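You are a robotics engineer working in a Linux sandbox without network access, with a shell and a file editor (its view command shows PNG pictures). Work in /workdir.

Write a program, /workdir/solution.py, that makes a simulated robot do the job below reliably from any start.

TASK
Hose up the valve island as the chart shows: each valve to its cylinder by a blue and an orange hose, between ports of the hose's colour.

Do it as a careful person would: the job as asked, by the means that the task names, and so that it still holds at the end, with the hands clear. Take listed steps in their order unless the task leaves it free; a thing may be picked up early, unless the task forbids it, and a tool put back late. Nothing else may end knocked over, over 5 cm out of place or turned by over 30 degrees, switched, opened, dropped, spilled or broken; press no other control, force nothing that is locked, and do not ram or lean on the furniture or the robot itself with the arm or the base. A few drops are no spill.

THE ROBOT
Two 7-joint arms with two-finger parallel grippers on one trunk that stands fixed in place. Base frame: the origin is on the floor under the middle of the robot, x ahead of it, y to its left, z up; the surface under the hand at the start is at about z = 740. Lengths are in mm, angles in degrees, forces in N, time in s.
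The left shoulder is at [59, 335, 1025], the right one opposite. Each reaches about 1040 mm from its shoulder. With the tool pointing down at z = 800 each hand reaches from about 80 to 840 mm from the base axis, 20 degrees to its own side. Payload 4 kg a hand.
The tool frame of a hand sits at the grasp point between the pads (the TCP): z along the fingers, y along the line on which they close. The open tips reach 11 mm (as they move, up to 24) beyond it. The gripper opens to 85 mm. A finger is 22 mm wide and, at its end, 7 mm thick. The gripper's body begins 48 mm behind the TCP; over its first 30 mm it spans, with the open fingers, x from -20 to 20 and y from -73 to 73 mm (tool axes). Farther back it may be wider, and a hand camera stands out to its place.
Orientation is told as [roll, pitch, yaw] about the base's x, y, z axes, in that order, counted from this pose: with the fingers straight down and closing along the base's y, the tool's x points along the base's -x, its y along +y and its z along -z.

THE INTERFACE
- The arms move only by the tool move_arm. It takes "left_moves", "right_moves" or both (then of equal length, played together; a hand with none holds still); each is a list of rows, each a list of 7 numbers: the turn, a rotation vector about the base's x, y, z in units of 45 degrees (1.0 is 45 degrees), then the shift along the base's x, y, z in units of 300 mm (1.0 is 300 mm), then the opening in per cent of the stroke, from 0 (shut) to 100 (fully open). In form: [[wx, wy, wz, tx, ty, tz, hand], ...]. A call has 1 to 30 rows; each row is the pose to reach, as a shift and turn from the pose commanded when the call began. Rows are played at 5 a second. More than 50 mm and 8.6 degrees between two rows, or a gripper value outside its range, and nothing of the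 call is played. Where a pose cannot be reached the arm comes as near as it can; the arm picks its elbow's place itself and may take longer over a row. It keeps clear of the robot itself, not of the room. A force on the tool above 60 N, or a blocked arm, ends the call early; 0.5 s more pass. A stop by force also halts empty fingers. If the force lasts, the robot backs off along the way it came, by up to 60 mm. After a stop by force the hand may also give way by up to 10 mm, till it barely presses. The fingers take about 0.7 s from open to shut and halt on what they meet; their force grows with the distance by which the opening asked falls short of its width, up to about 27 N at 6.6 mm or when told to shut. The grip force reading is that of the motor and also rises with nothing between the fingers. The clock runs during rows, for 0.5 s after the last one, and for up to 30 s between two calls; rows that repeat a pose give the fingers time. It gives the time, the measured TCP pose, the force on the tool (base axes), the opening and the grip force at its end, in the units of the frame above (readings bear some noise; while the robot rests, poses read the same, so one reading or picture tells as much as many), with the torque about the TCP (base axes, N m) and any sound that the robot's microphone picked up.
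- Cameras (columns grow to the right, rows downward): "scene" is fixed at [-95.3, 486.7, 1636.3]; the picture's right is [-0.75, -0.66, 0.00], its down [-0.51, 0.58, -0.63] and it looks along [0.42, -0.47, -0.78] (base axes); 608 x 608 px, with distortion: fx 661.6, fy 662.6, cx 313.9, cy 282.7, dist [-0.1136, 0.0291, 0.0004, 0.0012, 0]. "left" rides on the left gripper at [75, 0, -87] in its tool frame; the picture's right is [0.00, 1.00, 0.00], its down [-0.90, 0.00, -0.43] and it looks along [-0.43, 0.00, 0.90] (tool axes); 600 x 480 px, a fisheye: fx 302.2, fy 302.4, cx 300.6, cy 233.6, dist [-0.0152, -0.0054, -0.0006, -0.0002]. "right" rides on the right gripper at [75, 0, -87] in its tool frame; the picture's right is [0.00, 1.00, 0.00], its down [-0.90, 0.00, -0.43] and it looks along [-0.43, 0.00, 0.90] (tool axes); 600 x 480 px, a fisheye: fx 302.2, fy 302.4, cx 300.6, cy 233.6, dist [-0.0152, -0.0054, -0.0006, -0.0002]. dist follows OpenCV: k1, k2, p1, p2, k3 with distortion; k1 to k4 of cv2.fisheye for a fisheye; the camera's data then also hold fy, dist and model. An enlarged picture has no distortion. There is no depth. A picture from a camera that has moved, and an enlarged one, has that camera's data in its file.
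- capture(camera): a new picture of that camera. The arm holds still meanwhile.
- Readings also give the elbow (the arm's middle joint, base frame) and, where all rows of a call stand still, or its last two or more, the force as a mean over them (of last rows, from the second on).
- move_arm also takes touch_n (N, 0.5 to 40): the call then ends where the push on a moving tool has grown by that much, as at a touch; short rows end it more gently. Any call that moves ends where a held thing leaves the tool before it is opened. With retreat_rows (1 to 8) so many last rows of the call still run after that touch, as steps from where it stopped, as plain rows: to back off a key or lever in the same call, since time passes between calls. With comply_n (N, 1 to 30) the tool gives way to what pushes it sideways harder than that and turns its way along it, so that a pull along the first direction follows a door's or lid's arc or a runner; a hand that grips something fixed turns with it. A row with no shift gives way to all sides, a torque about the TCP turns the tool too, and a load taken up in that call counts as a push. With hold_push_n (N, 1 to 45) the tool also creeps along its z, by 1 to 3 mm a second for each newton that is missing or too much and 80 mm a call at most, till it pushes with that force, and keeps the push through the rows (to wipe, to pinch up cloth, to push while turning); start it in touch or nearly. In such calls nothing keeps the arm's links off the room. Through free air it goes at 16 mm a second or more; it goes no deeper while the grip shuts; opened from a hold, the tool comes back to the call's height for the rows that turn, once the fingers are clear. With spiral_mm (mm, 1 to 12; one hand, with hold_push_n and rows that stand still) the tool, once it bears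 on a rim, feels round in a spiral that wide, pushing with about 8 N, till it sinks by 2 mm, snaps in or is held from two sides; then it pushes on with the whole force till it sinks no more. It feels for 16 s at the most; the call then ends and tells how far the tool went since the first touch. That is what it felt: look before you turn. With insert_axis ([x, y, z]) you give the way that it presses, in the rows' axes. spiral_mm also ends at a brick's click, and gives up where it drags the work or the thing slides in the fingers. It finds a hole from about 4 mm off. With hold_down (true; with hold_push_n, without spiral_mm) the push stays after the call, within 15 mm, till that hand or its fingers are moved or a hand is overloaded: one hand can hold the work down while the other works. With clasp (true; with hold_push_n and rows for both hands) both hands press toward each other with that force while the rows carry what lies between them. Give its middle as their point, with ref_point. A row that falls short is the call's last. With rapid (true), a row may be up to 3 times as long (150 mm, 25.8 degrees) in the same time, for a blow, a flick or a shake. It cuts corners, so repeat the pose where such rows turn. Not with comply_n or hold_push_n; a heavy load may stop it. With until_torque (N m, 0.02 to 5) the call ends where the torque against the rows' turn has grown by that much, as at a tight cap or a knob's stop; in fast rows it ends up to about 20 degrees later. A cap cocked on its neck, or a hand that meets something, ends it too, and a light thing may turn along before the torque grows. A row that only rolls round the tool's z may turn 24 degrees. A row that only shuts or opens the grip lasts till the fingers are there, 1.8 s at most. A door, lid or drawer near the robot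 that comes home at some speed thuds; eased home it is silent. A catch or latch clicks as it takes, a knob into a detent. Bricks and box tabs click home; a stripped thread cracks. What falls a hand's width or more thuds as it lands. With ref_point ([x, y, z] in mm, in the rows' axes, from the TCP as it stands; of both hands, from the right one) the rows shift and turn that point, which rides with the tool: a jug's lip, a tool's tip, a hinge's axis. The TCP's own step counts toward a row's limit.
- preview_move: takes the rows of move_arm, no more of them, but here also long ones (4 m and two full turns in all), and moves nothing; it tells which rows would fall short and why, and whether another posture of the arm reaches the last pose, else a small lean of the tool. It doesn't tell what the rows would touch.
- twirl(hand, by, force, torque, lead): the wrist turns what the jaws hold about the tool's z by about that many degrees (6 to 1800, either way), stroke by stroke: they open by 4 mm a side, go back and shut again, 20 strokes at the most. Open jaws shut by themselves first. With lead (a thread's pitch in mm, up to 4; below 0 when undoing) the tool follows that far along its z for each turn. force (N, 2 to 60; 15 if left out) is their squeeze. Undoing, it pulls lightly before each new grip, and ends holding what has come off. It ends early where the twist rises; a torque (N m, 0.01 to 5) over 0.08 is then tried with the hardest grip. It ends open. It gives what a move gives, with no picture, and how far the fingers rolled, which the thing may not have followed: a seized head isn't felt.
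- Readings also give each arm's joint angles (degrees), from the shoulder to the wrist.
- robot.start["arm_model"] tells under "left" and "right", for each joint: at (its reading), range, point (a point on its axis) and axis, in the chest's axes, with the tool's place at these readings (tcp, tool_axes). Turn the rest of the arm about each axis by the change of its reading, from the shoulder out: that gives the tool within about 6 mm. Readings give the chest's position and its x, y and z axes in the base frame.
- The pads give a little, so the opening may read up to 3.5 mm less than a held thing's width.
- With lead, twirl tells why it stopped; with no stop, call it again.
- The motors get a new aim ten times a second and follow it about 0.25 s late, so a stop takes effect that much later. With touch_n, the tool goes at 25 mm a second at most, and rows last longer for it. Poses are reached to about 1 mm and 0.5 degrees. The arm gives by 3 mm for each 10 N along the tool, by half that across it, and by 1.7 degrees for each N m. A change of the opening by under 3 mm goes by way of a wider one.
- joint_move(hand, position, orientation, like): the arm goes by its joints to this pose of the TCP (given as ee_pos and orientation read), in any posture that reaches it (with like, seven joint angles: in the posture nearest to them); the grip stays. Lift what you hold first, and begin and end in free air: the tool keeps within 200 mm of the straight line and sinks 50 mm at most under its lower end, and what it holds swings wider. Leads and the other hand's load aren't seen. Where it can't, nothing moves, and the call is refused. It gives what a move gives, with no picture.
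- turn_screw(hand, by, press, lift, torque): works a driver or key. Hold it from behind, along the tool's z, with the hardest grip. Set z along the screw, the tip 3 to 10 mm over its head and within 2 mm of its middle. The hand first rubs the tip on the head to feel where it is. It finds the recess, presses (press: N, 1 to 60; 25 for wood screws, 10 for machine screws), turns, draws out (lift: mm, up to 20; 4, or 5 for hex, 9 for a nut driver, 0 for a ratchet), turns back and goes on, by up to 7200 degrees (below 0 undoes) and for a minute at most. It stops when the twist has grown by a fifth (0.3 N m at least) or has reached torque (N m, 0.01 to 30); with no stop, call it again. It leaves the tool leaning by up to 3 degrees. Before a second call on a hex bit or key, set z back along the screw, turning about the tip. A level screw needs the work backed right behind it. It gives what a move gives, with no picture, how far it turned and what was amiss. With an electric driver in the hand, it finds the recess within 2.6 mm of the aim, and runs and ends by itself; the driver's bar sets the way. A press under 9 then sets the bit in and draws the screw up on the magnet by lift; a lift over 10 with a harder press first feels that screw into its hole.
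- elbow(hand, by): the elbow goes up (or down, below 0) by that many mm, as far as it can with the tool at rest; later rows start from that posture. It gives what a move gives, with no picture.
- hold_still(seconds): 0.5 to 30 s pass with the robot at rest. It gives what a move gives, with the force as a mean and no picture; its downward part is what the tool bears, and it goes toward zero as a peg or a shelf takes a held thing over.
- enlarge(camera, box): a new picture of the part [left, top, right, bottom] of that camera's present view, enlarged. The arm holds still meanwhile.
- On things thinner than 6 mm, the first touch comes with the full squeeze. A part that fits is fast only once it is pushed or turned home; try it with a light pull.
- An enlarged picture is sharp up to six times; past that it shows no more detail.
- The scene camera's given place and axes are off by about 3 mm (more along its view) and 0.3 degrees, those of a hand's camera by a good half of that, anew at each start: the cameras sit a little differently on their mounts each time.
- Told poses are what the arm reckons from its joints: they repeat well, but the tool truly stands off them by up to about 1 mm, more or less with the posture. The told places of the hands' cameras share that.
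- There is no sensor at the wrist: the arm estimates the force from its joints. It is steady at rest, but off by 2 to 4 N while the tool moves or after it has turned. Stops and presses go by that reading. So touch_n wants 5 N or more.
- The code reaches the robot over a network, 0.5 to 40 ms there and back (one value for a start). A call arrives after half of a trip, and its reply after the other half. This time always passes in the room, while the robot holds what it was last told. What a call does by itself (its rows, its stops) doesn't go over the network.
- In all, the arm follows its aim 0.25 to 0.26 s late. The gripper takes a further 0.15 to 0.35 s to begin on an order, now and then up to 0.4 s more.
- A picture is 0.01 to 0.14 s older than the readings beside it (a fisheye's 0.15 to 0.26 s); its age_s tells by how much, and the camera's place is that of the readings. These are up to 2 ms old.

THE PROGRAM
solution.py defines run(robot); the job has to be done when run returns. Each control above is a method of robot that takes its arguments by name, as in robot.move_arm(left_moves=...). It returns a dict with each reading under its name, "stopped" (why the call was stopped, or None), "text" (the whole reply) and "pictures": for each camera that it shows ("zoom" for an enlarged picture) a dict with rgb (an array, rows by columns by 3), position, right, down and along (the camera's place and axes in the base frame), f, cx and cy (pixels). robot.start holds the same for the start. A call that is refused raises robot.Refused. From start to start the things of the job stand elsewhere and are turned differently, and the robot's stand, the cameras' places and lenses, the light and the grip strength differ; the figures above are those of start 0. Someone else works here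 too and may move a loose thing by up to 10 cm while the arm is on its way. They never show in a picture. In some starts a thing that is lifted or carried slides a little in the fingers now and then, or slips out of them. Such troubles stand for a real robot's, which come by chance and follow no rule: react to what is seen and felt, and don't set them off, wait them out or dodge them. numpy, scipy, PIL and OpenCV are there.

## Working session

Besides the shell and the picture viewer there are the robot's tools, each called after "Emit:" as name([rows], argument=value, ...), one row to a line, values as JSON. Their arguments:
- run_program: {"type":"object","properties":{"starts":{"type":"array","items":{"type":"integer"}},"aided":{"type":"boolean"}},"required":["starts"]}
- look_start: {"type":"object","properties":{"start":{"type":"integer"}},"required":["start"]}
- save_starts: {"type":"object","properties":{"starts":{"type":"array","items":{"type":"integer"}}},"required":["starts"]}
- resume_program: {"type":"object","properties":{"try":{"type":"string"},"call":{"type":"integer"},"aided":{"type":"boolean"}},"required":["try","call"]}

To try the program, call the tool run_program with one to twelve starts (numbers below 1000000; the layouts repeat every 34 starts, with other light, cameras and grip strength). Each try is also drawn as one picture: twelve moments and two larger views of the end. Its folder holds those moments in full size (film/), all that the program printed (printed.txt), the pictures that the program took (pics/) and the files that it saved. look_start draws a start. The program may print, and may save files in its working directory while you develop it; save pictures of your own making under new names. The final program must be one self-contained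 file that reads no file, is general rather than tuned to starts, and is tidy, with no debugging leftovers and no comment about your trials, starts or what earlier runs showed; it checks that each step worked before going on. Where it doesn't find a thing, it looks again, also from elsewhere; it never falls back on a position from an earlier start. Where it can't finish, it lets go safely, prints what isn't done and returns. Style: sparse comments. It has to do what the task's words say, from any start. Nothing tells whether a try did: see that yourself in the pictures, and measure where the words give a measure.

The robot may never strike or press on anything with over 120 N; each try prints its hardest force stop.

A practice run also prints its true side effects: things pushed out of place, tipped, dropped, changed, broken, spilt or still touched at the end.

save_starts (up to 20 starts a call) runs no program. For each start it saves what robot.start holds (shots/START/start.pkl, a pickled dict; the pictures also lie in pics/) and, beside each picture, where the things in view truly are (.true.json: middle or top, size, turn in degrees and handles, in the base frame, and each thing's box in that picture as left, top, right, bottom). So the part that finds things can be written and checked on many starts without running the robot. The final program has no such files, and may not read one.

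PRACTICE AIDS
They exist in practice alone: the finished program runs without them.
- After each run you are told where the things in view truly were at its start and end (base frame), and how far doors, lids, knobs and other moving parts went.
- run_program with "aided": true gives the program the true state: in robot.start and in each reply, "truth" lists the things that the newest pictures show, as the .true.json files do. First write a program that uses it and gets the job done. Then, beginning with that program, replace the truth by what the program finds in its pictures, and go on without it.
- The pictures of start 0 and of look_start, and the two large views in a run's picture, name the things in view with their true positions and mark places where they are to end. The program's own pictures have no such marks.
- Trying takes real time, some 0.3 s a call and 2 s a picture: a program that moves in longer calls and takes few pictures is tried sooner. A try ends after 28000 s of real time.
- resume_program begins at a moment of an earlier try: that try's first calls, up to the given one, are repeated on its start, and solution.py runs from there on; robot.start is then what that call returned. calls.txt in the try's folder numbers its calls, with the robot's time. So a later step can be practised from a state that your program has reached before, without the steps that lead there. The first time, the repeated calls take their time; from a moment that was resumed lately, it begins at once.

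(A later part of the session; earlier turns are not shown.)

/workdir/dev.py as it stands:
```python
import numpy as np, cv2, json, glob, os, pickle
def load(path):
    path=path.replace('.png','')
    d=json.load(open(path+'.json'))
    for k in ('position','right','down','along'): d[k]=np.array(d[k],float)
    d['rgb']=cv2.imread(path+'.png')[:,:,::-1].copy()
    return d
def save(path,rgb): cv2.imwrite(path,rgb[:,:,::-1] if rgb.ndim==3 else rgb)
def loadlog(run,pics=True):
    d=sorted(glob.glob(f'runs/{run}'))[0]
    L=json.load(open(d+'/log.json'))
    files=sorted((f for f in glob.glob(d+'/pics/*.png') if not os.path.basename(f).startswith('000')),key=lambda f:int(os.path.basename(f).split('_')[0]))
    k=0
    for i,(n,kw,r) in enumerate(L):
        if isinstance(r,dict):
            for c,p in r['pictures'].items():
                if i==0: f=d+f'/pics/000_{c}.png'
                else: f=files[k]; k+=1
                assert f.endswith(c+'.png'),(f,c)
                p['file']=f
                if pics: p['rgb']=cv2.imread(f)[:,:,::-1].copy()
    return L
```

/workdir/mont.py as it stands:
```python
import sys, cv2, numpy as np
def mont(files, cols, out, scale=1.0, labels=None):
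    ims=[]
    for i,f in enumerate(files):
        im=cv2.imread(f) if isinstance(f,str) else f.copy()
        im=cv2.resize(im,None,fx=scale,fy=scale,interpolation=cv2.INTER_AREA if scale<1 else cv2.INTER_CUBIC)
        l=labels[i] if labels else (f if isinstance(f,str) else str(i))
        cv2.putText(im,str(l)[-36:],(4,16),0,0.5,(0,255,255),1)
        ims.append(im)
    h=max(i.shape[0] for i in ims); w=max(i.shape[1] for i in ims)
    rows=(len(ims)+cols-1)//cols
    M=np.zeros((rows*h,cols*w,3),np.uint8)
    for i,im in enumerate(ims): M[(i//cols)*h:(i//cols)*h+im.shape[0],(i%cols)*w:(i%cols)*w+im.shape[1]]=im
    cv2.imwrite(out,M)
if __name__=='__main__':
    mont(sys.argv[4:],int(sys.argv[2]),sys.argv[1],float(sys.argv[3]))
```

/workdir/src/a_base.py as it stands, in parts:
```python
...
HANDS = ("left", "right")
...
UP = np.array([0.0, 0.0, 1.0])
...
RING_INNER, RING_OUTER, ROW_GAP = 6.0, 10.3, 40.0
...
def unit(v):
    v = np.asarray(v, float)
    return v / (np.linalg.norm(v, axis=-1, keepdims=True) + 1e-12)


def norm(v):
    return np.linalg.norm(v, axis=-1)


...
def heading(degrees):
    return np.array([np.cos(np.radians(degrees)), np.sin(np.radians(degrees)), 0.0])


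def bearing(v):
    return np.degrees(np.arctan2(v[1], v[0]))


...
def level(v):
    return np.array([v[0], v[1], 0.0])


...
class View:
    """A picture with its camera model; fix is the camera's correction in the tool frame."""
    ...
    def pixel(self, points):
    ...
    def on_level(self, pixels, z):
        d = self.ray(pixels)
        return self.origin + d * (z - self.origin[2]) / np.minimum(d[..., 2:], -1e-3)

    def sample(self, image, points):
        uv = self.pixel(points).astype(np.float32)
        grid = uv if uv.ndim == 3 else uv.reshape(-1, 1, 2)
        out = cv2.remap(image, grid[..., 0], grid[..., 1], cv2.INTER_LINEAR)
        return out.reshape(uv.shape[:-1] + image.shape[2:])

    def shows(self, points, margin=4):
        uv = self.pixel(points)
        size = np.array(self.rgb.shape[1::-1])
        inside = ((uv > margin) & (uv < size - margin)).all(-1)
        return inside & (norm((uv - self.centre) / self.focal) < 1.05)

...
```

Emit:
run_program(starts=[26,32])

```text
start 26: the program ran to its end; ended at 21 s after 14 calls; force stops 0; side effects: none; picture: runs/006_start26/film.png
truly, at the start (base frame, mm): blue air hose middle [290.0, 151.0, 744.0]; blue hose plug middle [249.0, -29.0, 747.0], turned -11.0 degrees; blue hose plug middle [318.0, 333.0, 747.0], turned -10.0 degrees; blue air hose middle [290.0, 91.0, 743.0]; blue hose plug middle [280.0, -90.0, 747.0], turned -5.0 degrees; blue hose plug middle [279.0, 273.0, 747.0], turned -7.0 degrees; blue air hose middle [370.0, 57.0, 743.0]; blue hose plug middle [337.0, -125.0, 747.0], turned -9.0 degrees; blue hose plug middle [392.0, 240.0, 747.0], turned -9.0 degrees; orange air hose middle [245.0, -337.0, 743.0]; orange hose plug middle [238.0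, -153.0, 747.0], turned 1.0 degrees; orange hose plug middle [241.0, -522.0, 747.0], turned 1.0 degrees; orange air hose middle [371.0, -306.0, 743.0]; orange hose plug middle [381.0, -122.0, 747.0], turned -6.0 degrees; orange hose plug middle [372.0, -490.0, 747.0], turned 10.0 degrees; orange air hose middle [345.0, -424.0, 743.0]
truly, at the end (base frame, mm): blue air hose middle [290.0, 151.0, 744.0]; blue hose plug middle [249.0, -29.0, 747.0], turned -11.0 degrees; blue hose plug middle [318.0, 333.0, 747.0], turned -10.0 degrees; blue air hose middle [290.0, 91.0, 743.0]; blue hose plug middle [280.0, -90.0, 747.0], turned -5.0 degrees; blue hose plug middle [279.0, 273.0, 747.0], turned -7.0 degrees; blue air hose middle [370.0, 57.0, 743.0]; blue hose plug middle [337.0, -125.0, 747.0], turned -9.0 degrees; blue hose plug middle [392.0, 240.0, 747.0], turned -9.0 degrees; orange air hose middle [245.0, -337.0, 743.0]; orange hose plug middle [238.0, -153.0, 747.0], turned 1.0 degrees; orange hose plug middle [241.0, -522.0, 747.0], turned 1.0 degrees; orange air hose middle [371.0, -306.0, 743.0]; orange hose plug middle [381.0, -122.0, 747.0], turned -6.0 degrees; orange hose plug middle [372.0, -490.0, 747.0], turned 10.0 degrees; orange air hose middle [345.0, -424.0, 743.0]
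[1 3s] left [ 380.  330. 1080.] None [ 8.9  1.2  9.2 99.1  0.  79.7 90.1]
[2 7s] right [ 380. -330. 1080.] None [-59.5   6.1 -64.7  97.4   5.7  80.   83.9]
[3 10s] left [ 380.  250. 1040.] None [ 14.3  -2.6  -2.1 111.2   3.1  61.9 -17.3]
[4 14s] right [ 380. -450. 1040.] None [-70.1   0.4 -45.2 108.5  -4.4  62.   26.5]
[7 16s] left [ 380.  450. 1080.] None [-4.2  4.  18.2 96.2 -1.4 79.9 22.2]
[8 19s] right [ 420. -130. 1060.] None [-62.3 -36.9 -66.7 115.4 -38.5  48.    8. ]
[11 21s] right [ 480. -130. 1040.] None [-67.4 -26.6 -95.8 132.4 -59.3 -10.2  21.2]

start 32: the program ran to its end; ended at 21 s after 14 calls; force stops 0; side effects: none; picture: runs/006_start32/film.png
truly, at the start (base frame, mm): blue air hose middle [452.0, 257.0, 743.0]; blue hose plug middle [443.0, 72.0, 747.0], turned -1.0 degrees; blue hose plug middle [450.0, 441.0, 747.0], turned -1.0 degrees; blue air hose middle [531.0, 237.0, 743.0]; blue hose plug middle [523.0, 52.0, 747.0], turned -1.0 degrees; blue hose plug middle [528.0, 421.0, 747.0], turned -1.0 degrees; blue air hose middle [635.0, 300.0, 743.0]; blue hose plug middle [572.0, 127.0, 747.0], turned -18.0 degrees; blue hose plug middle [687.0, 477.0, 747.0], turned -18.0 degrees; orange air hose middle [467.0, -193.0, 743.0]; orange hose plug middle [457.0, -9.0, 747.0], turned 1.0 degrees; orange hose plug middle [466.0, -378.0, 747.0], turned 1.0 degrees; orange air hose middle [505.0, -280.0, 744.0]; orange hose plug middle [479.0, -97.0, 747.0], turned 2.0 degrees; orange hose plug middle [530.0, -463.0, 747.0], turned 7.0 degrees; orange air hose middle [524.0, -264.0, 743.0]
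truly, at the end (base frame, mm): blue air hose middle [452.0, 257.0, 743.0]; blue hose plug middle [443.0, 72.0, 747.0], turned -1.0 degrees; blue hose plug middle [450.0, 441.0, 747.0], turned -1.0 degrees; blue air hose middle [531.0, 237.0, 743.0]; blue hose plug middle [523.0, 52.0, 747.0], turned -1.0 degrees; blue hose plug middle [528.0, 421.0, 747.0], turned -1.0 degrees; blue air hose middle [635.0, 300.0, 743.0]; blue hose plug middle [572.0, 127.0, 747.0], turned -18.0 degrees; blue hose plug middle [687.0, 477.0, 747.0], turned -18.0 degrees; orange air hose middle [467.0, -193.0, 743.0]; orange hose plug middle [457.0, -9.0, 747.0], turned 1.0 degrees; orange hose plug middle [466.0, -378.0, 747.0], turned 1.0 degrees; orange air hose middle [505.0, -280.0, 744.0]; orange hose plug middle [479.0, -97.0, 747.0], turned 2.0 degrees; orange hose plug middle [530.0, -463.0, 747.0], turned 7.0 degrees; orange air hose middle [524.0, -264.0, 743.0]
[1 3s] left [ 380.  330. 1080.] None [-51.4   4.7 -54.9  97.5   4.   79.9  86.1]
[2 7s] right [ 380. -330. 1080.] None [-4.6  1.5 -4.4 98.8  0.  79.6 90.2]
[3 10s] left [ 380.  250. 1040.] None [-49.6  -3.1 -61.8 110.   -0.6  61.6 -12.3]
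[4 14s] right [ 380. -450. 1040.] None [-16.9  -0.8   7.7 109.5  -4.6  62.4  26.2]
[7 16s] left [ 380.  450. 1080.] None [-61.7   7.9 -46.6  94.4   5.9  80.3  14.2]
[8 19s] right [ 420. -130. 1060.] None [ -1.4  -1.1 -47.  115.4  34.2  45.  -65.9]
[11 21s] right [ 480. -130. 1040.] None [  11.2   12.9  -48.   132.9   98.8   55.3 -133.2]
```

```bash
cd /workdir; ls runs/006_start26; python3 mont.py tmp/a.png 4 0.7 $(ls runs/006_start26/pics/*.png | grep -v /000) runs/006_start32/pics/*_left.png runs/006_start32/pics/01*zoom.png; python3 - <<'E'
from dev import *
L=loadlog('006_start26')
for n,k,r in L[1:]:
    for c,p in r['pictures'].items(): print(n,k,{a:b for a,b in p.items() if a not in('rgb','file','dist')},p['rgb'].shape)
E
```

```text
calls.txt
film
film.png
log.json
pics
printed.txt
solution.py
capture {'camera': 'left'} {'position': [439.3, 249.1, 1139.2], 'right': [-0.0062, -1.0, -0.0011], 'down': [-0.9637, 0.0057, 0.2669], 'along': [-0.2669, 0.0027, -0.9637], 'f': 302.2, 'cx': 300.6, 'cy': 233.6, 'fy': 302.4, 'model': 'fisheye', 'age_s': 0.197} (480, 600, 3)
capture {'camera': 'right'} {'position': [438.9, -452.1, 1139.6], 'right': [-0.0024, -1.0, 0.0018], 'down': [-0.964, 0.0028, 0.2659], 'along': [-0.2659, -0.001, -0.964], 'f': 302.2, 'cx': 300.6, 'cy': 233.6, 'fy': 302.4, 'model': 'fisheye', 'age_s': 0.233} (480, 600, 3)
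capture {'camera': 'right'} {'position': [432.1, -131.4, 1175.4], 'right': [0.0064, -1.0, -0.0014], 'down': [-0.9866, -0.006, -0.163], 'along': [0.1631, 0.0024, -0.9867], 'f': 302.2, 'cx': 300.6, 'cy': 233.6, 'fy': 302.4, 'model': 'fisheye', 'age_s': 0.238} (480, 600, 3)
enlarge {'camera': 'right', 'box': [420, 20, 570, 140]} {'position': [432.1, -131.4, 1175.4], 'right': [0.0064, -1.0, -0.0015], 'down': [-0.9867, -0.006, -0.163], 'along': [0.1631, 0.0025, -0.9867], 'f': 332.5, 'cx': -113.2, 'cy': 712.9, 'age_s': 0.211} (600, 600, 3)
capture {'camera': 'right'} {'position': [443.5, -131.9, 1150.1], 'right': [-0.0006, -1.0, -0.0013], 'down': [-0.8251, 0.0012, -0.5649], 'along': [0.5649, 0.0008, -0.8251], 'f': 302.2, 'cx': 300.6, 'cy': 233.6, 'fy': 302.4, 'model': 'fisheye', 'age_s': 0.209} (480, 600, 3)
enlarge {'camera': 'right', 'box': [150, 0, 450, 240]} {'position': [443.5, -131.9, 1150.1], 'right': [-0.0005, -1.0, -0.0013], 'down': [-0.8251, 0.0011, -0.5649], 'along': [0.5649, 0.0008, -0.8251], 'f': 409.6, 'cx': 301.4, 'cy': 528.8, 'age_s': 0.215} (600, 600, 3)
capture {'camera': 'scene'} {'position': [-41.8, -178.8, 1826.5], 'right': [0.2192, -0.9757, 0.0], 'down': [-0.8981, -0.2018, -0.3907], 'along': [0.3812, 0.0856, -0.9205], 'f': 593.2, 'cx': 313.9, 'cy': 282.7, 'fy': 594.1, 'model': 'radial', 'age_s': 0.105} (608, 608, 3)
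```

View /workdir/tmp/a.png

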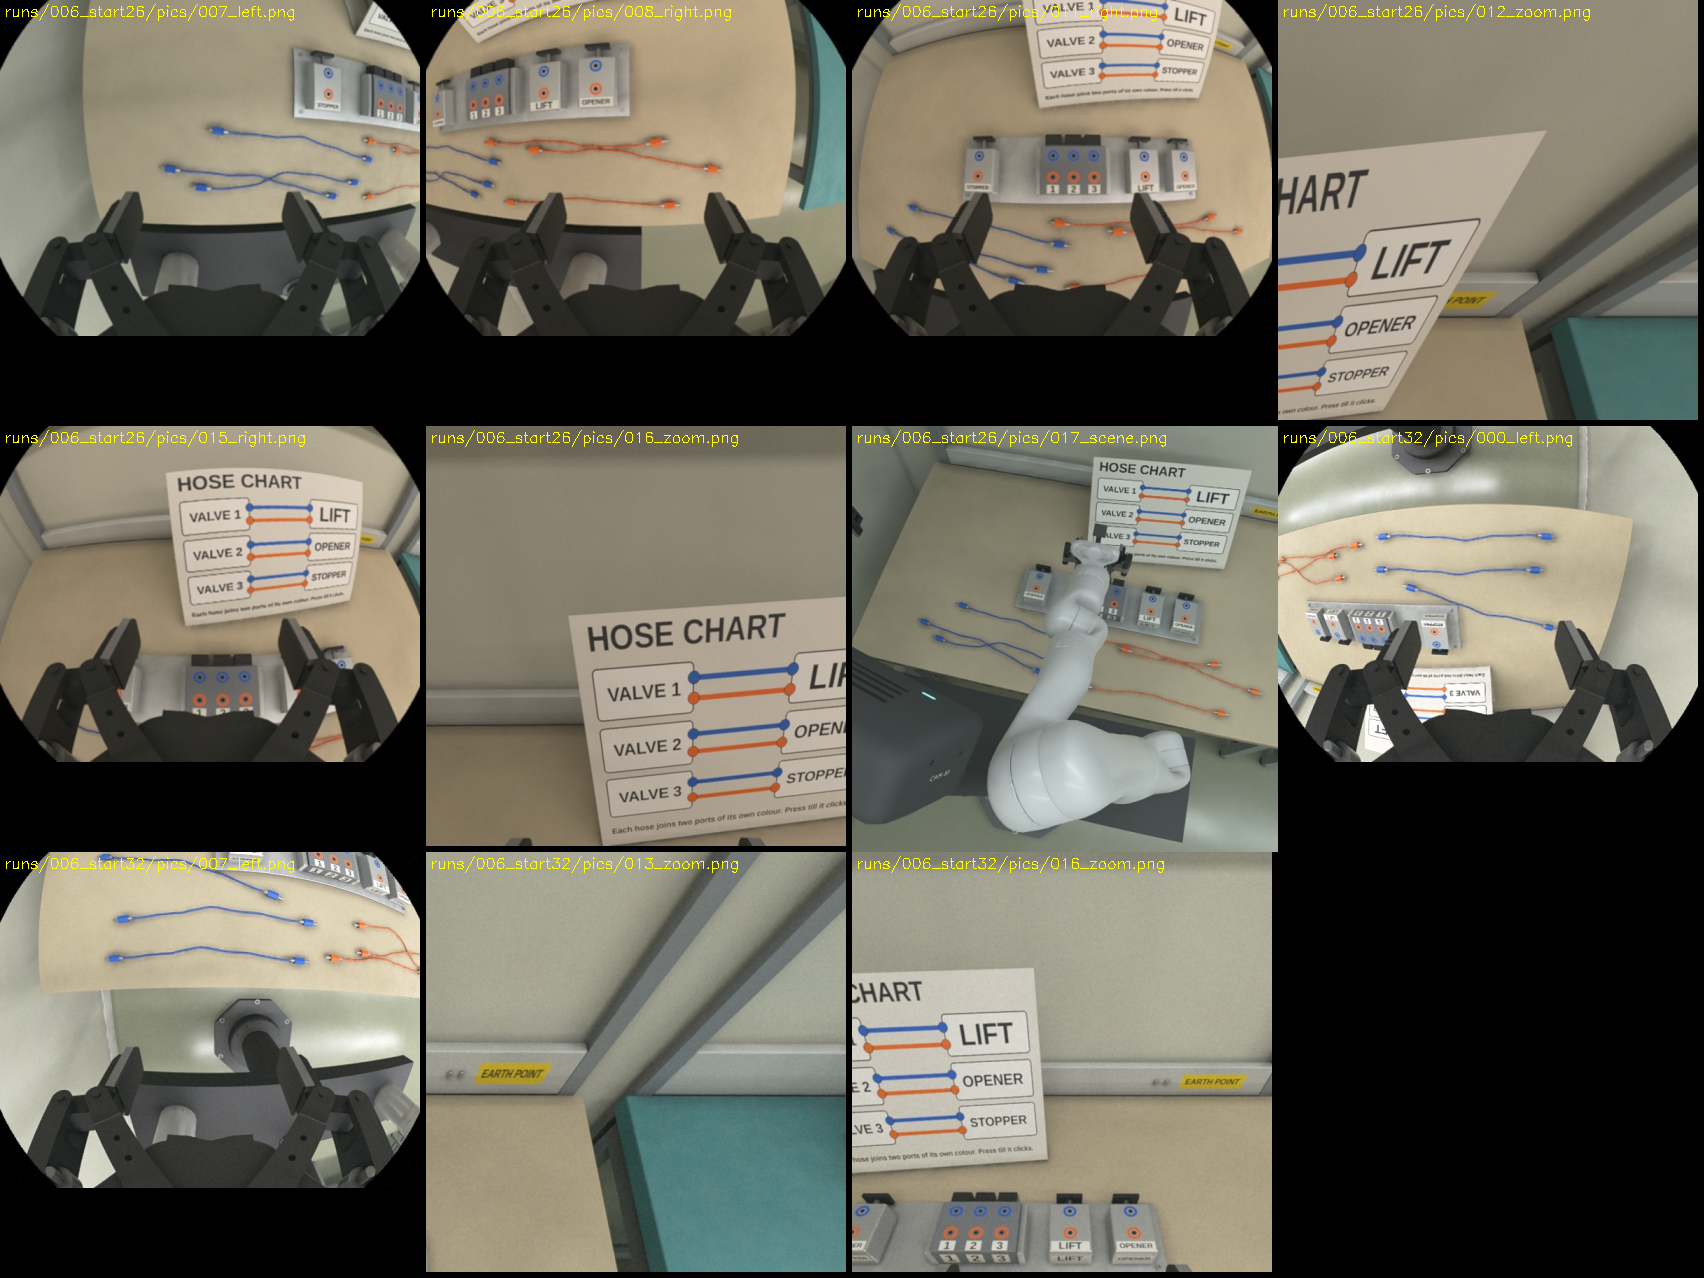

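```bash
cd /workdir; cat > t4.py <<'E'
from dev import *
exec(open('src/a_base.py').read()+open('src/b_kin.py').read())
np.set_printoptions(precision=1,suppress=True,linewidth=200)
def tri(obs):
    f=lambda X:np.concatenate([v.pixel(X)-np.array(u) for v,u in obs]); s=least_squares(f,obs[0][0].on_level(obs[0][1],800)); return s.x,np.abs(s.fun).max()
L=loadlog('006_start26'); V=[View(p) for n,k,r in L[1:] for p in r['pictures'].values()]
t=lambda x,y,i:((x-426*(i%4))/.7,(y-426*(i//4))/.7)
print('chart top right',tri([(V[3],t(1547,131,3)),(V[4],t(363,483,4)),(V[6],t(1252,471,6))]))
print('chart top left',tri([(V[5],t(568,616,5)),(V[4],t(166,473,4)),(V[6],t(1094,457,6))]))
print('chart bottom left',tri([(V[2],t(1039,107,2)),(V[4],t(185,625,4)),(V[0],t(356,33,0))]))
print('chart bottom right',tri([(V[2],t(1200,97,2)),(V[4],t(352,596,4)),(V[6],t(1226,567,6))]))
print('table', V[0].on_level(t(100,224,0),740), V[0].on_level(t(84,60,0),740),V[1].on_level(t(779,213,1),740),V[6].on_level(t(937,462,6),740),V[3].on_level(t(1523,320,3),740))
for i,j in ((0,(320,228)),(1,(600,228))): print('front edge',V[i].on_level(t(*j,i),740))
L=loadlog('006_start32'); v=View(L[5][2]['pictures']['left'])
print('32 table',v.on_level(t(42,992,8),740),'floor-wall',v.on_level(t(116,1000,8),0),v.on_level(t(116,1045,8),0))
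print('trunk',[V[6].on_level(t(*u,6),896) for u in ((1190,735),(1183,842))])
v=View(load('runs/003_start0/pics/002_right'))
for n,uv,z in [('plate fl',(549,158),748),('plate fr',(50,157),748),('plate f',(300,133),748),('valve fl',(413,163),788),('valve fr',(251,162),788),('valve bl',(405,277),788),('valve br',(253,277),788),('lift fl',(178,169),788),('lift fr',(115,172),788),('lift br',(133,272),788),('sol',(283,298),785),('paddle',(520,279),785)]: print(n,v.on_level(uv,z)-[470,-100,0])
E
python3 t4.py
```

```text
chart top right (array([ 829.6, -472. , 1007.7]), np.float64(0.8700132402226473))
chart top left (array([ 782. ,  -56.5, 1003.3]), np.float64(1.2450769254529064))
chart bottom left (array([630. , -78.1, 749.8]), np.float64(2.601623083262517))
chart bottom right (array([ 681.5, -491.1,  765.1]), np.float64(2.325920930240102))
table [175.4 524.  740. ] [560.4 519.8 740. ] [ 193.1 -826.   740. ] [909.1 523.  740. ] [ 901.5 -830.4  740. ]
front edge [160.5 -21.8 740. ]
front edge [ 178.9 -370.4  740. ]
32 table [388.6 667.  740. ] floor-wall [218.1 806.8   0. ] [-70.1 847.    0. ]
trunk [array([ 140.2, -406.7,  896. ]), array([ -80.4, -421.3,  896. ])]
plate fl [-50.9 238.6 748. ]
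plate fr [ -52.1 -285.2  748. ]
plate f [-50.6 -21.7 748. ]
valve fl [-37.1  57.9 788. ]
valve fr [-35.7 -54.7 788. ]
valve bl [ 57.6  65.6 788. ]
valve br [ 56.3 -59.1 788. ]
lift fl [ -33.  -108.7  788. ]
lift fr [ -34.8 -165.3  788. ]
lift br [  55.9 -170.4  788. ]
sol [ 79.4 -35.9 785. ]
paddle [ 70.3 203.4 785. ]
```

```bash
cd /workdir; cat > src/c_ports.py <<'E'


class Grid:
    """A level raster in which rows run against ahead and columns against left."""

    def __init__(self, origin, ahead, ahead_span, left_span, size):
        self.origin, self.ahead, self.left = level(origin), ahead, np.cross(UP, ahead)
        self.top, self.edge, self.size = ahead_span[1], left_span[1], size
        self.shape = (int(np.ptp(ahead_span) / size), int(np.ptp(left_span) / size))

    def point(self, rows, columns, z):
        a = self.top - np.asarray(rows, float)[..., None] * self.size
        b = self.edge - np.asarray(columns, float)[..., None] * self.size
        return self.origin + a * self.ahead + b * self.left + z * UP

    def points(self, z):
        return self.point(*np.indices(self.shape), z)


def peaks(score, least, apart):
    top = (score == ndimage.maximum_filter(score, apart)) & (score > least)
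    found = []
    for at in sorted(np.argwhere(top), key=lambda at: -score[tuple(at)]):
        if all(norm(at - other) > apart / 2 for other in found):
            found.append(at)
    return found


def find_rings(view, colour, z):
    """Middles of the coloured rings that the view shows at height z."""
    grid = Grid(np.zeros(3), heading(0), (300, 900), (-750, 450), 1.0)
    tint = view.sample(view.tint(colour), grid.points(z))
    r = np.hypot(*np.mgrid[-15:16, -15:16])
    zones = (r > RING_INNER + 0.5) & (r < RING_OUTER - 0.5), r < RING_INNER - 2, (r > RING_OUTER + 2) & (r < 15)
    ring, hole, outside = (cv2.filter2D(tint, -1, (zone / zone.sum()).astype(np.float32)) for zone in zones)
    found = (ring_middle(view, colour, grid.point(*at, z)) for at in peaks(ring - hole - outside, 0.3, 21))
    return [p for p in found if p is not None]


def ring_middle(view, colour, guess):
    """Middle of the ring near guess, or None unless all of the ring shows."""
    angles = np.radians(np.arange(0, 360, 10))
    spokes = np.stack([np.cos(angles), np.sin(angles), 0 * angles], -1)
    radii = np.arange(2.5, 14.5, 0.25)
    for _ in range(5):
        points = guess + spokes[:, None] * radii[:, None]
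        tint = view.sample(view.tint(colour), points)
        height = tint.max(1)
        if height.min() < 0.3 or not view.shows(points).all():
            return None
        weight = np.clip(tint - 0.35 * height[:, None], 0, None)
        radius = weight @ radii / weight.sum(1)
        shift = 2 * (radius[:, None] * spokes).mean(0)
        guess = guess + shift
    if radius.std() > 0.6 or abs(radius.mean() - (RING_INNER + RING_OUTER) / 2) > 1.3:
        return None
    return guess


def find_port_pairs(views, z):
    """The (orange, blue) port pairs that stand in one line, from left to right."""
    rings = {}
    for colour in ("orange", "blue"):
        groups = []
        for p in (p for view in views for p in find_rings(view, colour, z)):
            group = next((g for g in groups if norm(g[0] - p) < 15), None)
            groups.append([p]) if group is None else group.append(p)
        rings[colour] = [np.mean(g, 0) for g in groups]
    pairs = np.array([(o, b) for o in rings["orange"] for b in rings["blue"]
                      if abs(norm(b - o) - ROW_GAP) < 5]).reshape(-1, 2, 3)
    best = pairs[:0]
    for a, b in itertools.combinations(pairs, 2):
        ahead = unit(np.cross(a[0] - b[0], UP))
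        ahead *= np.sign(ahead @ (a[1] - a[0]))
        line = pairs[(np.abs((pairs[:, 0] - a[0]) @ ahead) < 6) & (unit(pairs[:, 1] - pairs[:, 0]) @ ahead > 0.97)]
        best = max(best, line, key=len)
    return best[np.argsort(-best[:, 0, 1])]
E
cat > t5.py <<'E'
from dev import *; import time
from mont import mont
exec(open('src/a_base.py').read()+open('src/b_kin.py').read()+open('src/c_ports.py').read())
np.set_printoptions(precision=0,suppress=True,linewidth=200)
ims=[];poses={}
for s in range(34):
    d=pickle.load(open(f'shots/{s}/start.pkl','rb'))
    V=[View(d['pictures'][c]) for c in HANDS]
    t=time.time(); P=find_port_pairs(V,788); t=time.time()-t
    left=unit(P[0,0]-P[-1,0]); u=(P[:,0]-P[0,0])@left
    k=[i for i in range(1,len(u)-1) if u[i-1]-u[i+1]<90]
    if not k: print(s,len(P),'?',u); continue
    o=P[k[0],0]; ahead=np.cross(left,UP); poses[s]=(o,ahead)
    pl={tuple(t['centre']):t['name'][0] for c in ('scene','left','right') for t in json.load(open(f'shots/{s}/pics/000_{c}.true.json'))['things'] if 'plug' in t['name']}
    A=np.array(list(pl))-o
    print(s,len(P),o[:2],round(bearing(ahead),1),(P[:,0]-o)@left,'plug v',(A@ahead).min().round(),(A@ahead).max().round(),'u',(A@left).min().round(),(A@left).max().round())
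    if s in (0,4,11,18,22,32):
        g=Grid(o,ahead,(-500,500),(-900,1100),4.); v=View(d['pictures']['scene']); ims.append(V[0].sample(V[0].rgb,g.points(740))[...,::-1])
mont(ims,3,'tmp/a.png')
pickle.dump(poses,open('poses.pkl','wb'))
E
python3 t5.py
```

```text
0 6 [ 467. -102.] -0.2 [ 186.   38.    0.  -38. -139. -234.] plug v -236.0 -51.0 u -518.0 484.0
1 5 ? [   0. -185. -223. -325. -421.]
2 2 ? [   0. -148.]
3 6 [574. -49.] 0.2 [ 184.   36.    0.  -38. -141. -236.] plug v -226.0 -83.0 u -508.0 459.0
4 2 ? [  0. -96.]Traceback (most recent call last):
  File "/workdir/t5.py", line 10, in <module>
    left=unit(P[0,0]-P[-1,0]); u=(P[:,0]-P[0,0])@left
              ~^^^^^
IndexError: index 0 is out of bounds for axis 0 with size 0
```

View /workdir/tmp/a.png

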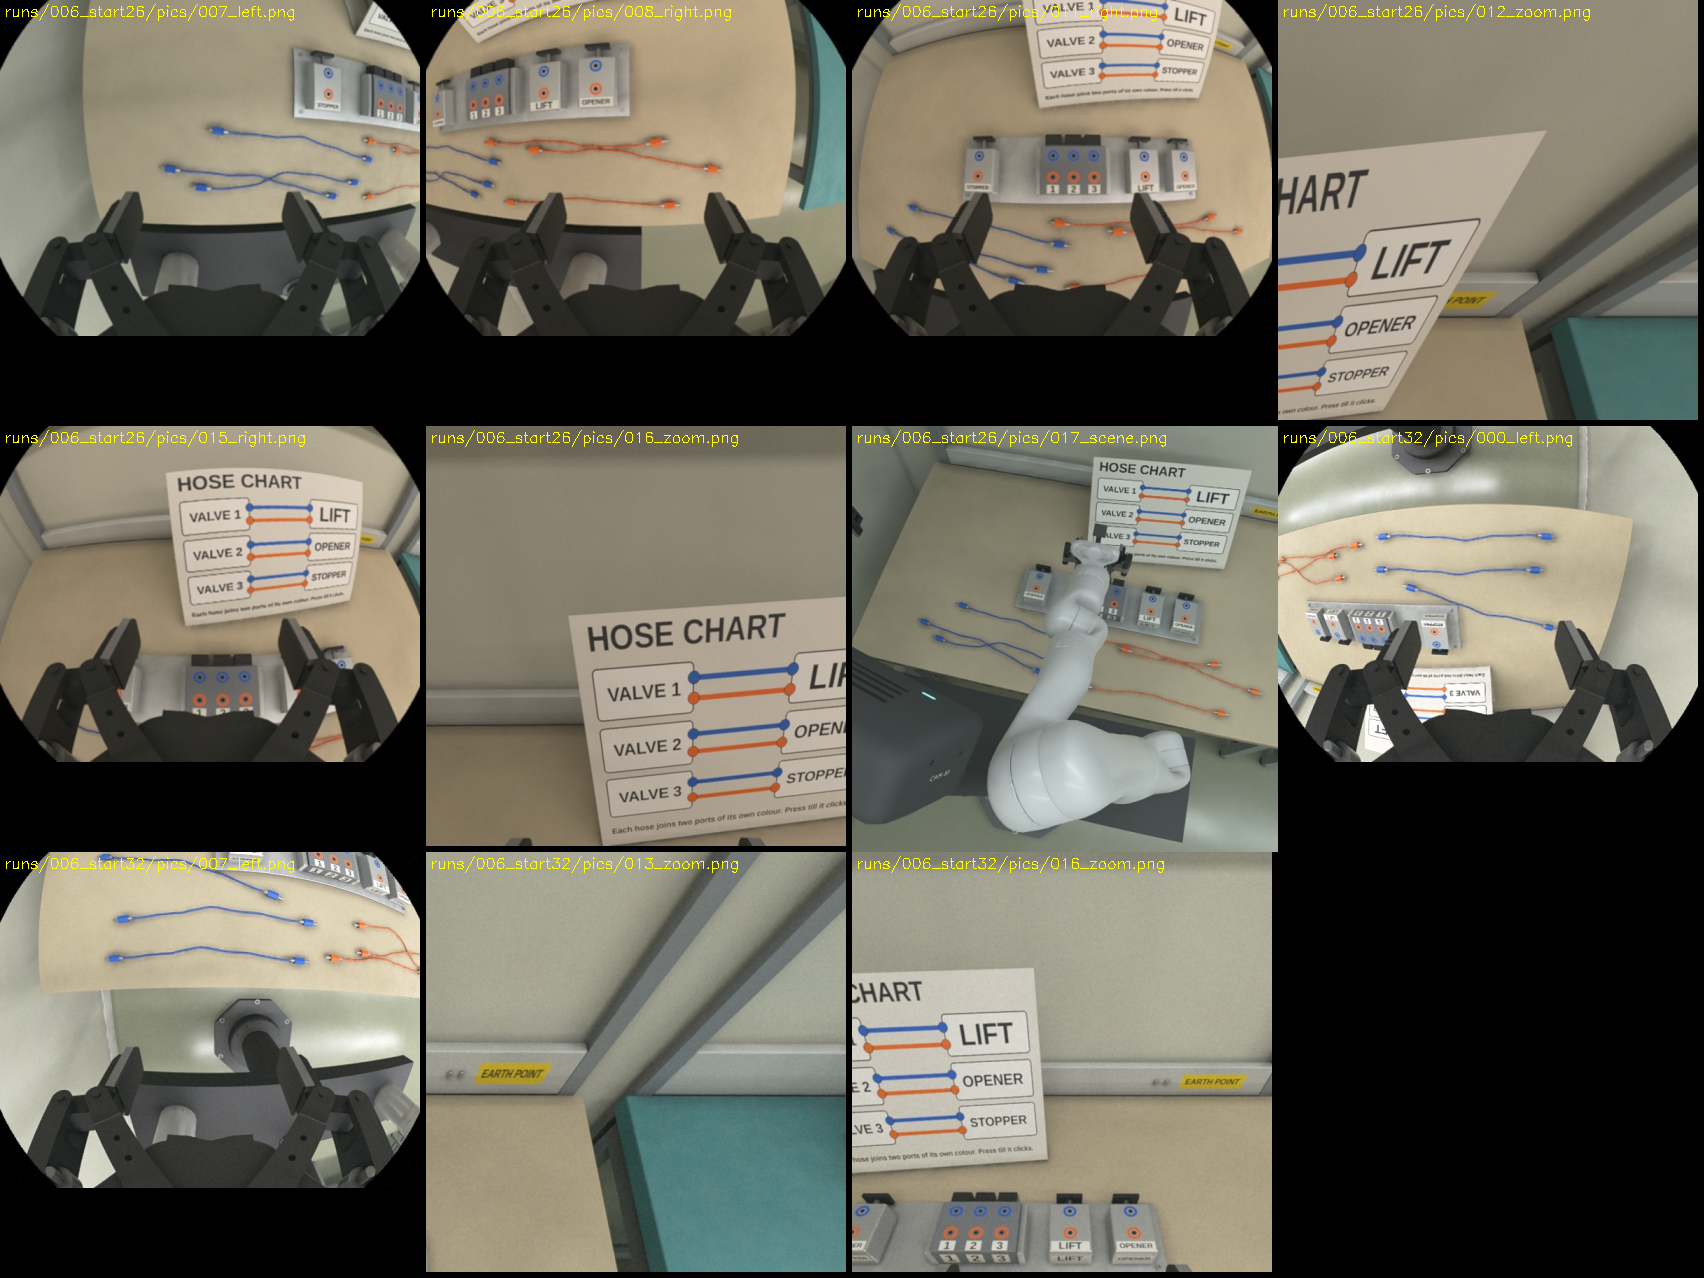

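```bash
cd /workdir; python3 - <<'E'
s=open('src/c_ports.py').read()
s=s.replace('''    found = (ring_middle(view, colour, grid.point(*at, z)) for at in peaks(ring - hole - outside, 0.3, 21))
    return [p for p in found if p is not None]
''','''    score = np.minimum(ring - hole, ring - 2 * outside)
    return [grid.point(*at, z) for at in peaks(score, 0.15, 21)]
''')
open('src/c_ports.py','w').write(s)
s=open('t5.py').read()
s=s.replace("    left=unit(","    if len(P)<2: print(s,'none'); continue\n    left=unit(")
open('t5.py','w').write(s)
E
python3 t5.py
```

```text
0 6 [ 467. -102.] -0.3 [ 185.   38.    0.  -38. -140. -234.] plug v -237.0 -50.0 u -518.0 484.0
1 6 [617. -52.] 0.1 [ 185.   38.    0.  -38. -140. -236.] plug v -235.0 -75.0 u -397.0 488.0
2 5 [ 617. -150.] -0.6 [ 184.   38.    0.  -37. -141.] plug v -239.0 54.0 u -420.0 491.0
3 6 [572. -52.] 0.2 [ 186.   38.    0.  -38. -139. -234.] plug v -224.0 -81.0 u -505.0 462.0
4 4 ? [   0. -145. -323. -419.]
5 6 [568. -49.] -0.2 [ 183.   37.    0.  -38. -139. -235.] plug v -250.0 -39.0 u -461.0 448.0
6 6 [570. -50.] -0.1 [ 186.   38.    0.  -37. -140. -236.] plug v -260.0 -80.0 u -483.0 469.0
7 6 [519. -52.] 0.0 [ 184.   38.    0.  -37. -139. -233.] plug v -256.0 -52.0 u -469.0 488.0
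8 6 [570.  -2.] -0.1 [ 185.   38.    0.  -38. -141. -236.] plug v -231.0 -69.0 u -427.0 428.0
9 6 [ 570. -100.] -0.1 [ 186.   38.    0.  -38. -140. -235.] plug v -253.0 -54.0 u -397.0 496.0
10 6 [ 518. -152.] 0.1 [ 184.   37.    0.  -38. -138. -238.] plug v -256.0 -81.0 u -470.0 482.0
11 6 [ 671. -203.] -0.2 [ 186.   38.    0.  -38. -139. -234.] plug v -251.0 -70.0 u -484.0 490.0
12 6 [ 568. -102.] 0.3 [ 184.   38.    0.  -38. -140. -235.] plug v -241.0 -37.0 u -473.0 511.0
13 6 [571. -47.] 0.1 [ 185.   37.    0.  -38. -140. -235.] plug v -259.0 -55.0 u -492.0 479.0
14 6 [520. -50.] -0.1 [ 185.   38.    0.  -38. -140. -236.] plug v -237.0 -58.0 u -463.0 481.0
15 6 [520.  -2.] -0.3 [ 185.   38.    0.  -38. -139. -235.] plug v -246.0 -67.0 u -489.0 455.0
16 6 [ 520. -150.] 0.0 [ 185.   38.    0.  -38. -140. -236.] plug v -251.0 -66.0 u -505.0 454.0
17 6 [522. -51.] -0.3 [ 185.   38.    0.  -38. -140. -236.] plug v -255.0 -75.0 u -439.0 484.0
18 5 ? [   0. -185. -224. -326. -422.]
19 6 [569. -48.] -0.1 [ 185.   38.    0.  -38. -140. -234.] plug v -253.0 -35.0 u -472.0 523.0
20 6 [470. -48.] 0.2 [ 184.   38.    0.  -37. -139. -236.] plug v -227.0 -26.0 u -465.0 531.0
21 6 [ 620. -150.] -0.1 [ 183.   37.    0.  -38. -139. -237.] plug v -232.0 -36.0 u -485.0 483.0
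22 6 [ 621. -203.] 0.2 [ 186.   38.    0.  -38. -141. -237.] plug v -247.0 -64.0 u -434.0 430.0
23 6 [621. -50.] 0.1 [ 186.   38.    0.  -38. -140. -234.] plug v -233.0 6.0 u -421.0 482.0
24 6 [570. -51.] -0.1 [ 185.   38.    0.  -38. -141. -236.] plug v -238.0 -19.0 u -483.0 507.0
25 5 [568. -49.] 0.1 [ 185.   38.    0.  -38. -139.] plug v -246.0 -25.0 u -496.0 393.0
26 6 [ 468. -150.] 0.3 [ 185.   38.    0.  -38. -141. -238.] plug v -231.0 -75.0 u -370.0 484.0
27 4 ? [   0. -222. -324. -419.]
28 6 [ 569. -100.] 0.1 [ 184.   38.    0.  -38. -139. -236.] plug v -231.0 -36.0 u -426.0 492.0
29 6 [571. -97.] 0.2 [ 185.   38.    0.  -37. -139. -235.] plug v -254.0 -1.0 u -470.0 452.0
30 6 [568.   2.] 0.5 [ 185.   38.    0.  -38. -140. -238.] plug v -240.0 -61.0 u -461.0 492.0
31 6 [521. -50.] 0.0 [ 184.   38.    0.  -38. -139. -234.] plug v -246.0 -31.0 u -477.0 486.0
32 6 [668.  -2.] -0.1 [ 185.   38.    0.  -39. -141. -236.] plug v -226.0 18.0 u -462.0 479.0
33 6 [ 564. -100.] 0.1 [ 184.   38.    0.  -37. -139. -236.] plug v -249.0 -81.0 u -385.0 480.0
```

View /workdir/tmp/a.png

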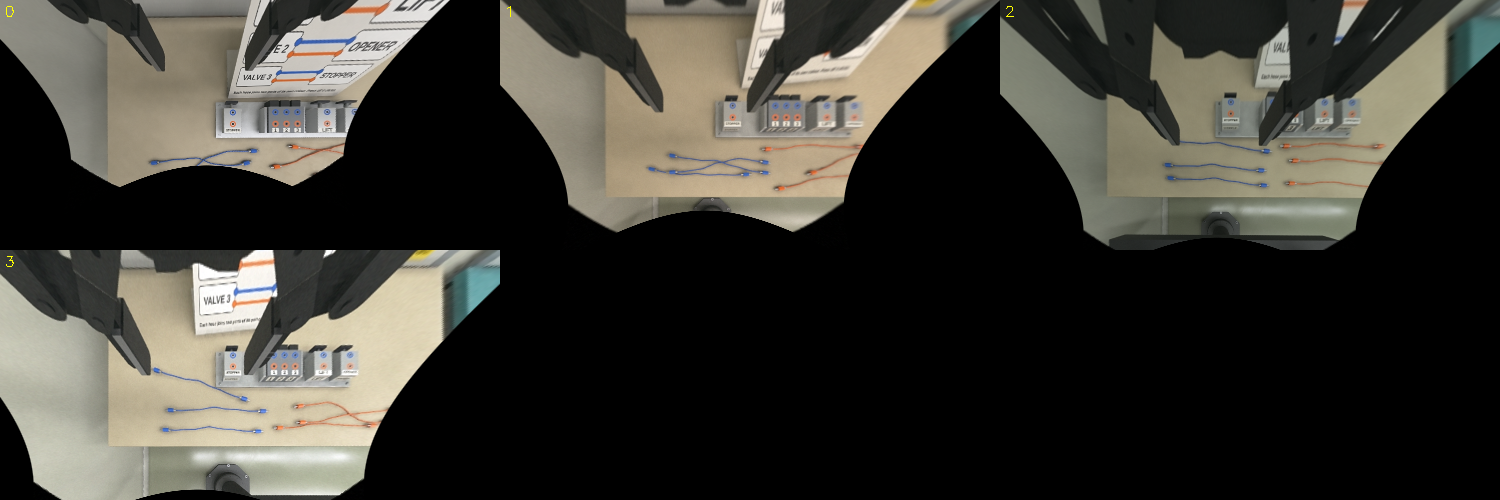

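```bash
cd /workdir; python3 mont.py tmp/b.png 3 0.8 shots/22/pics/000_left.png shots/11/pics/000_left.png shots/26/pics/000_left.png
```

```text
(no output)
```

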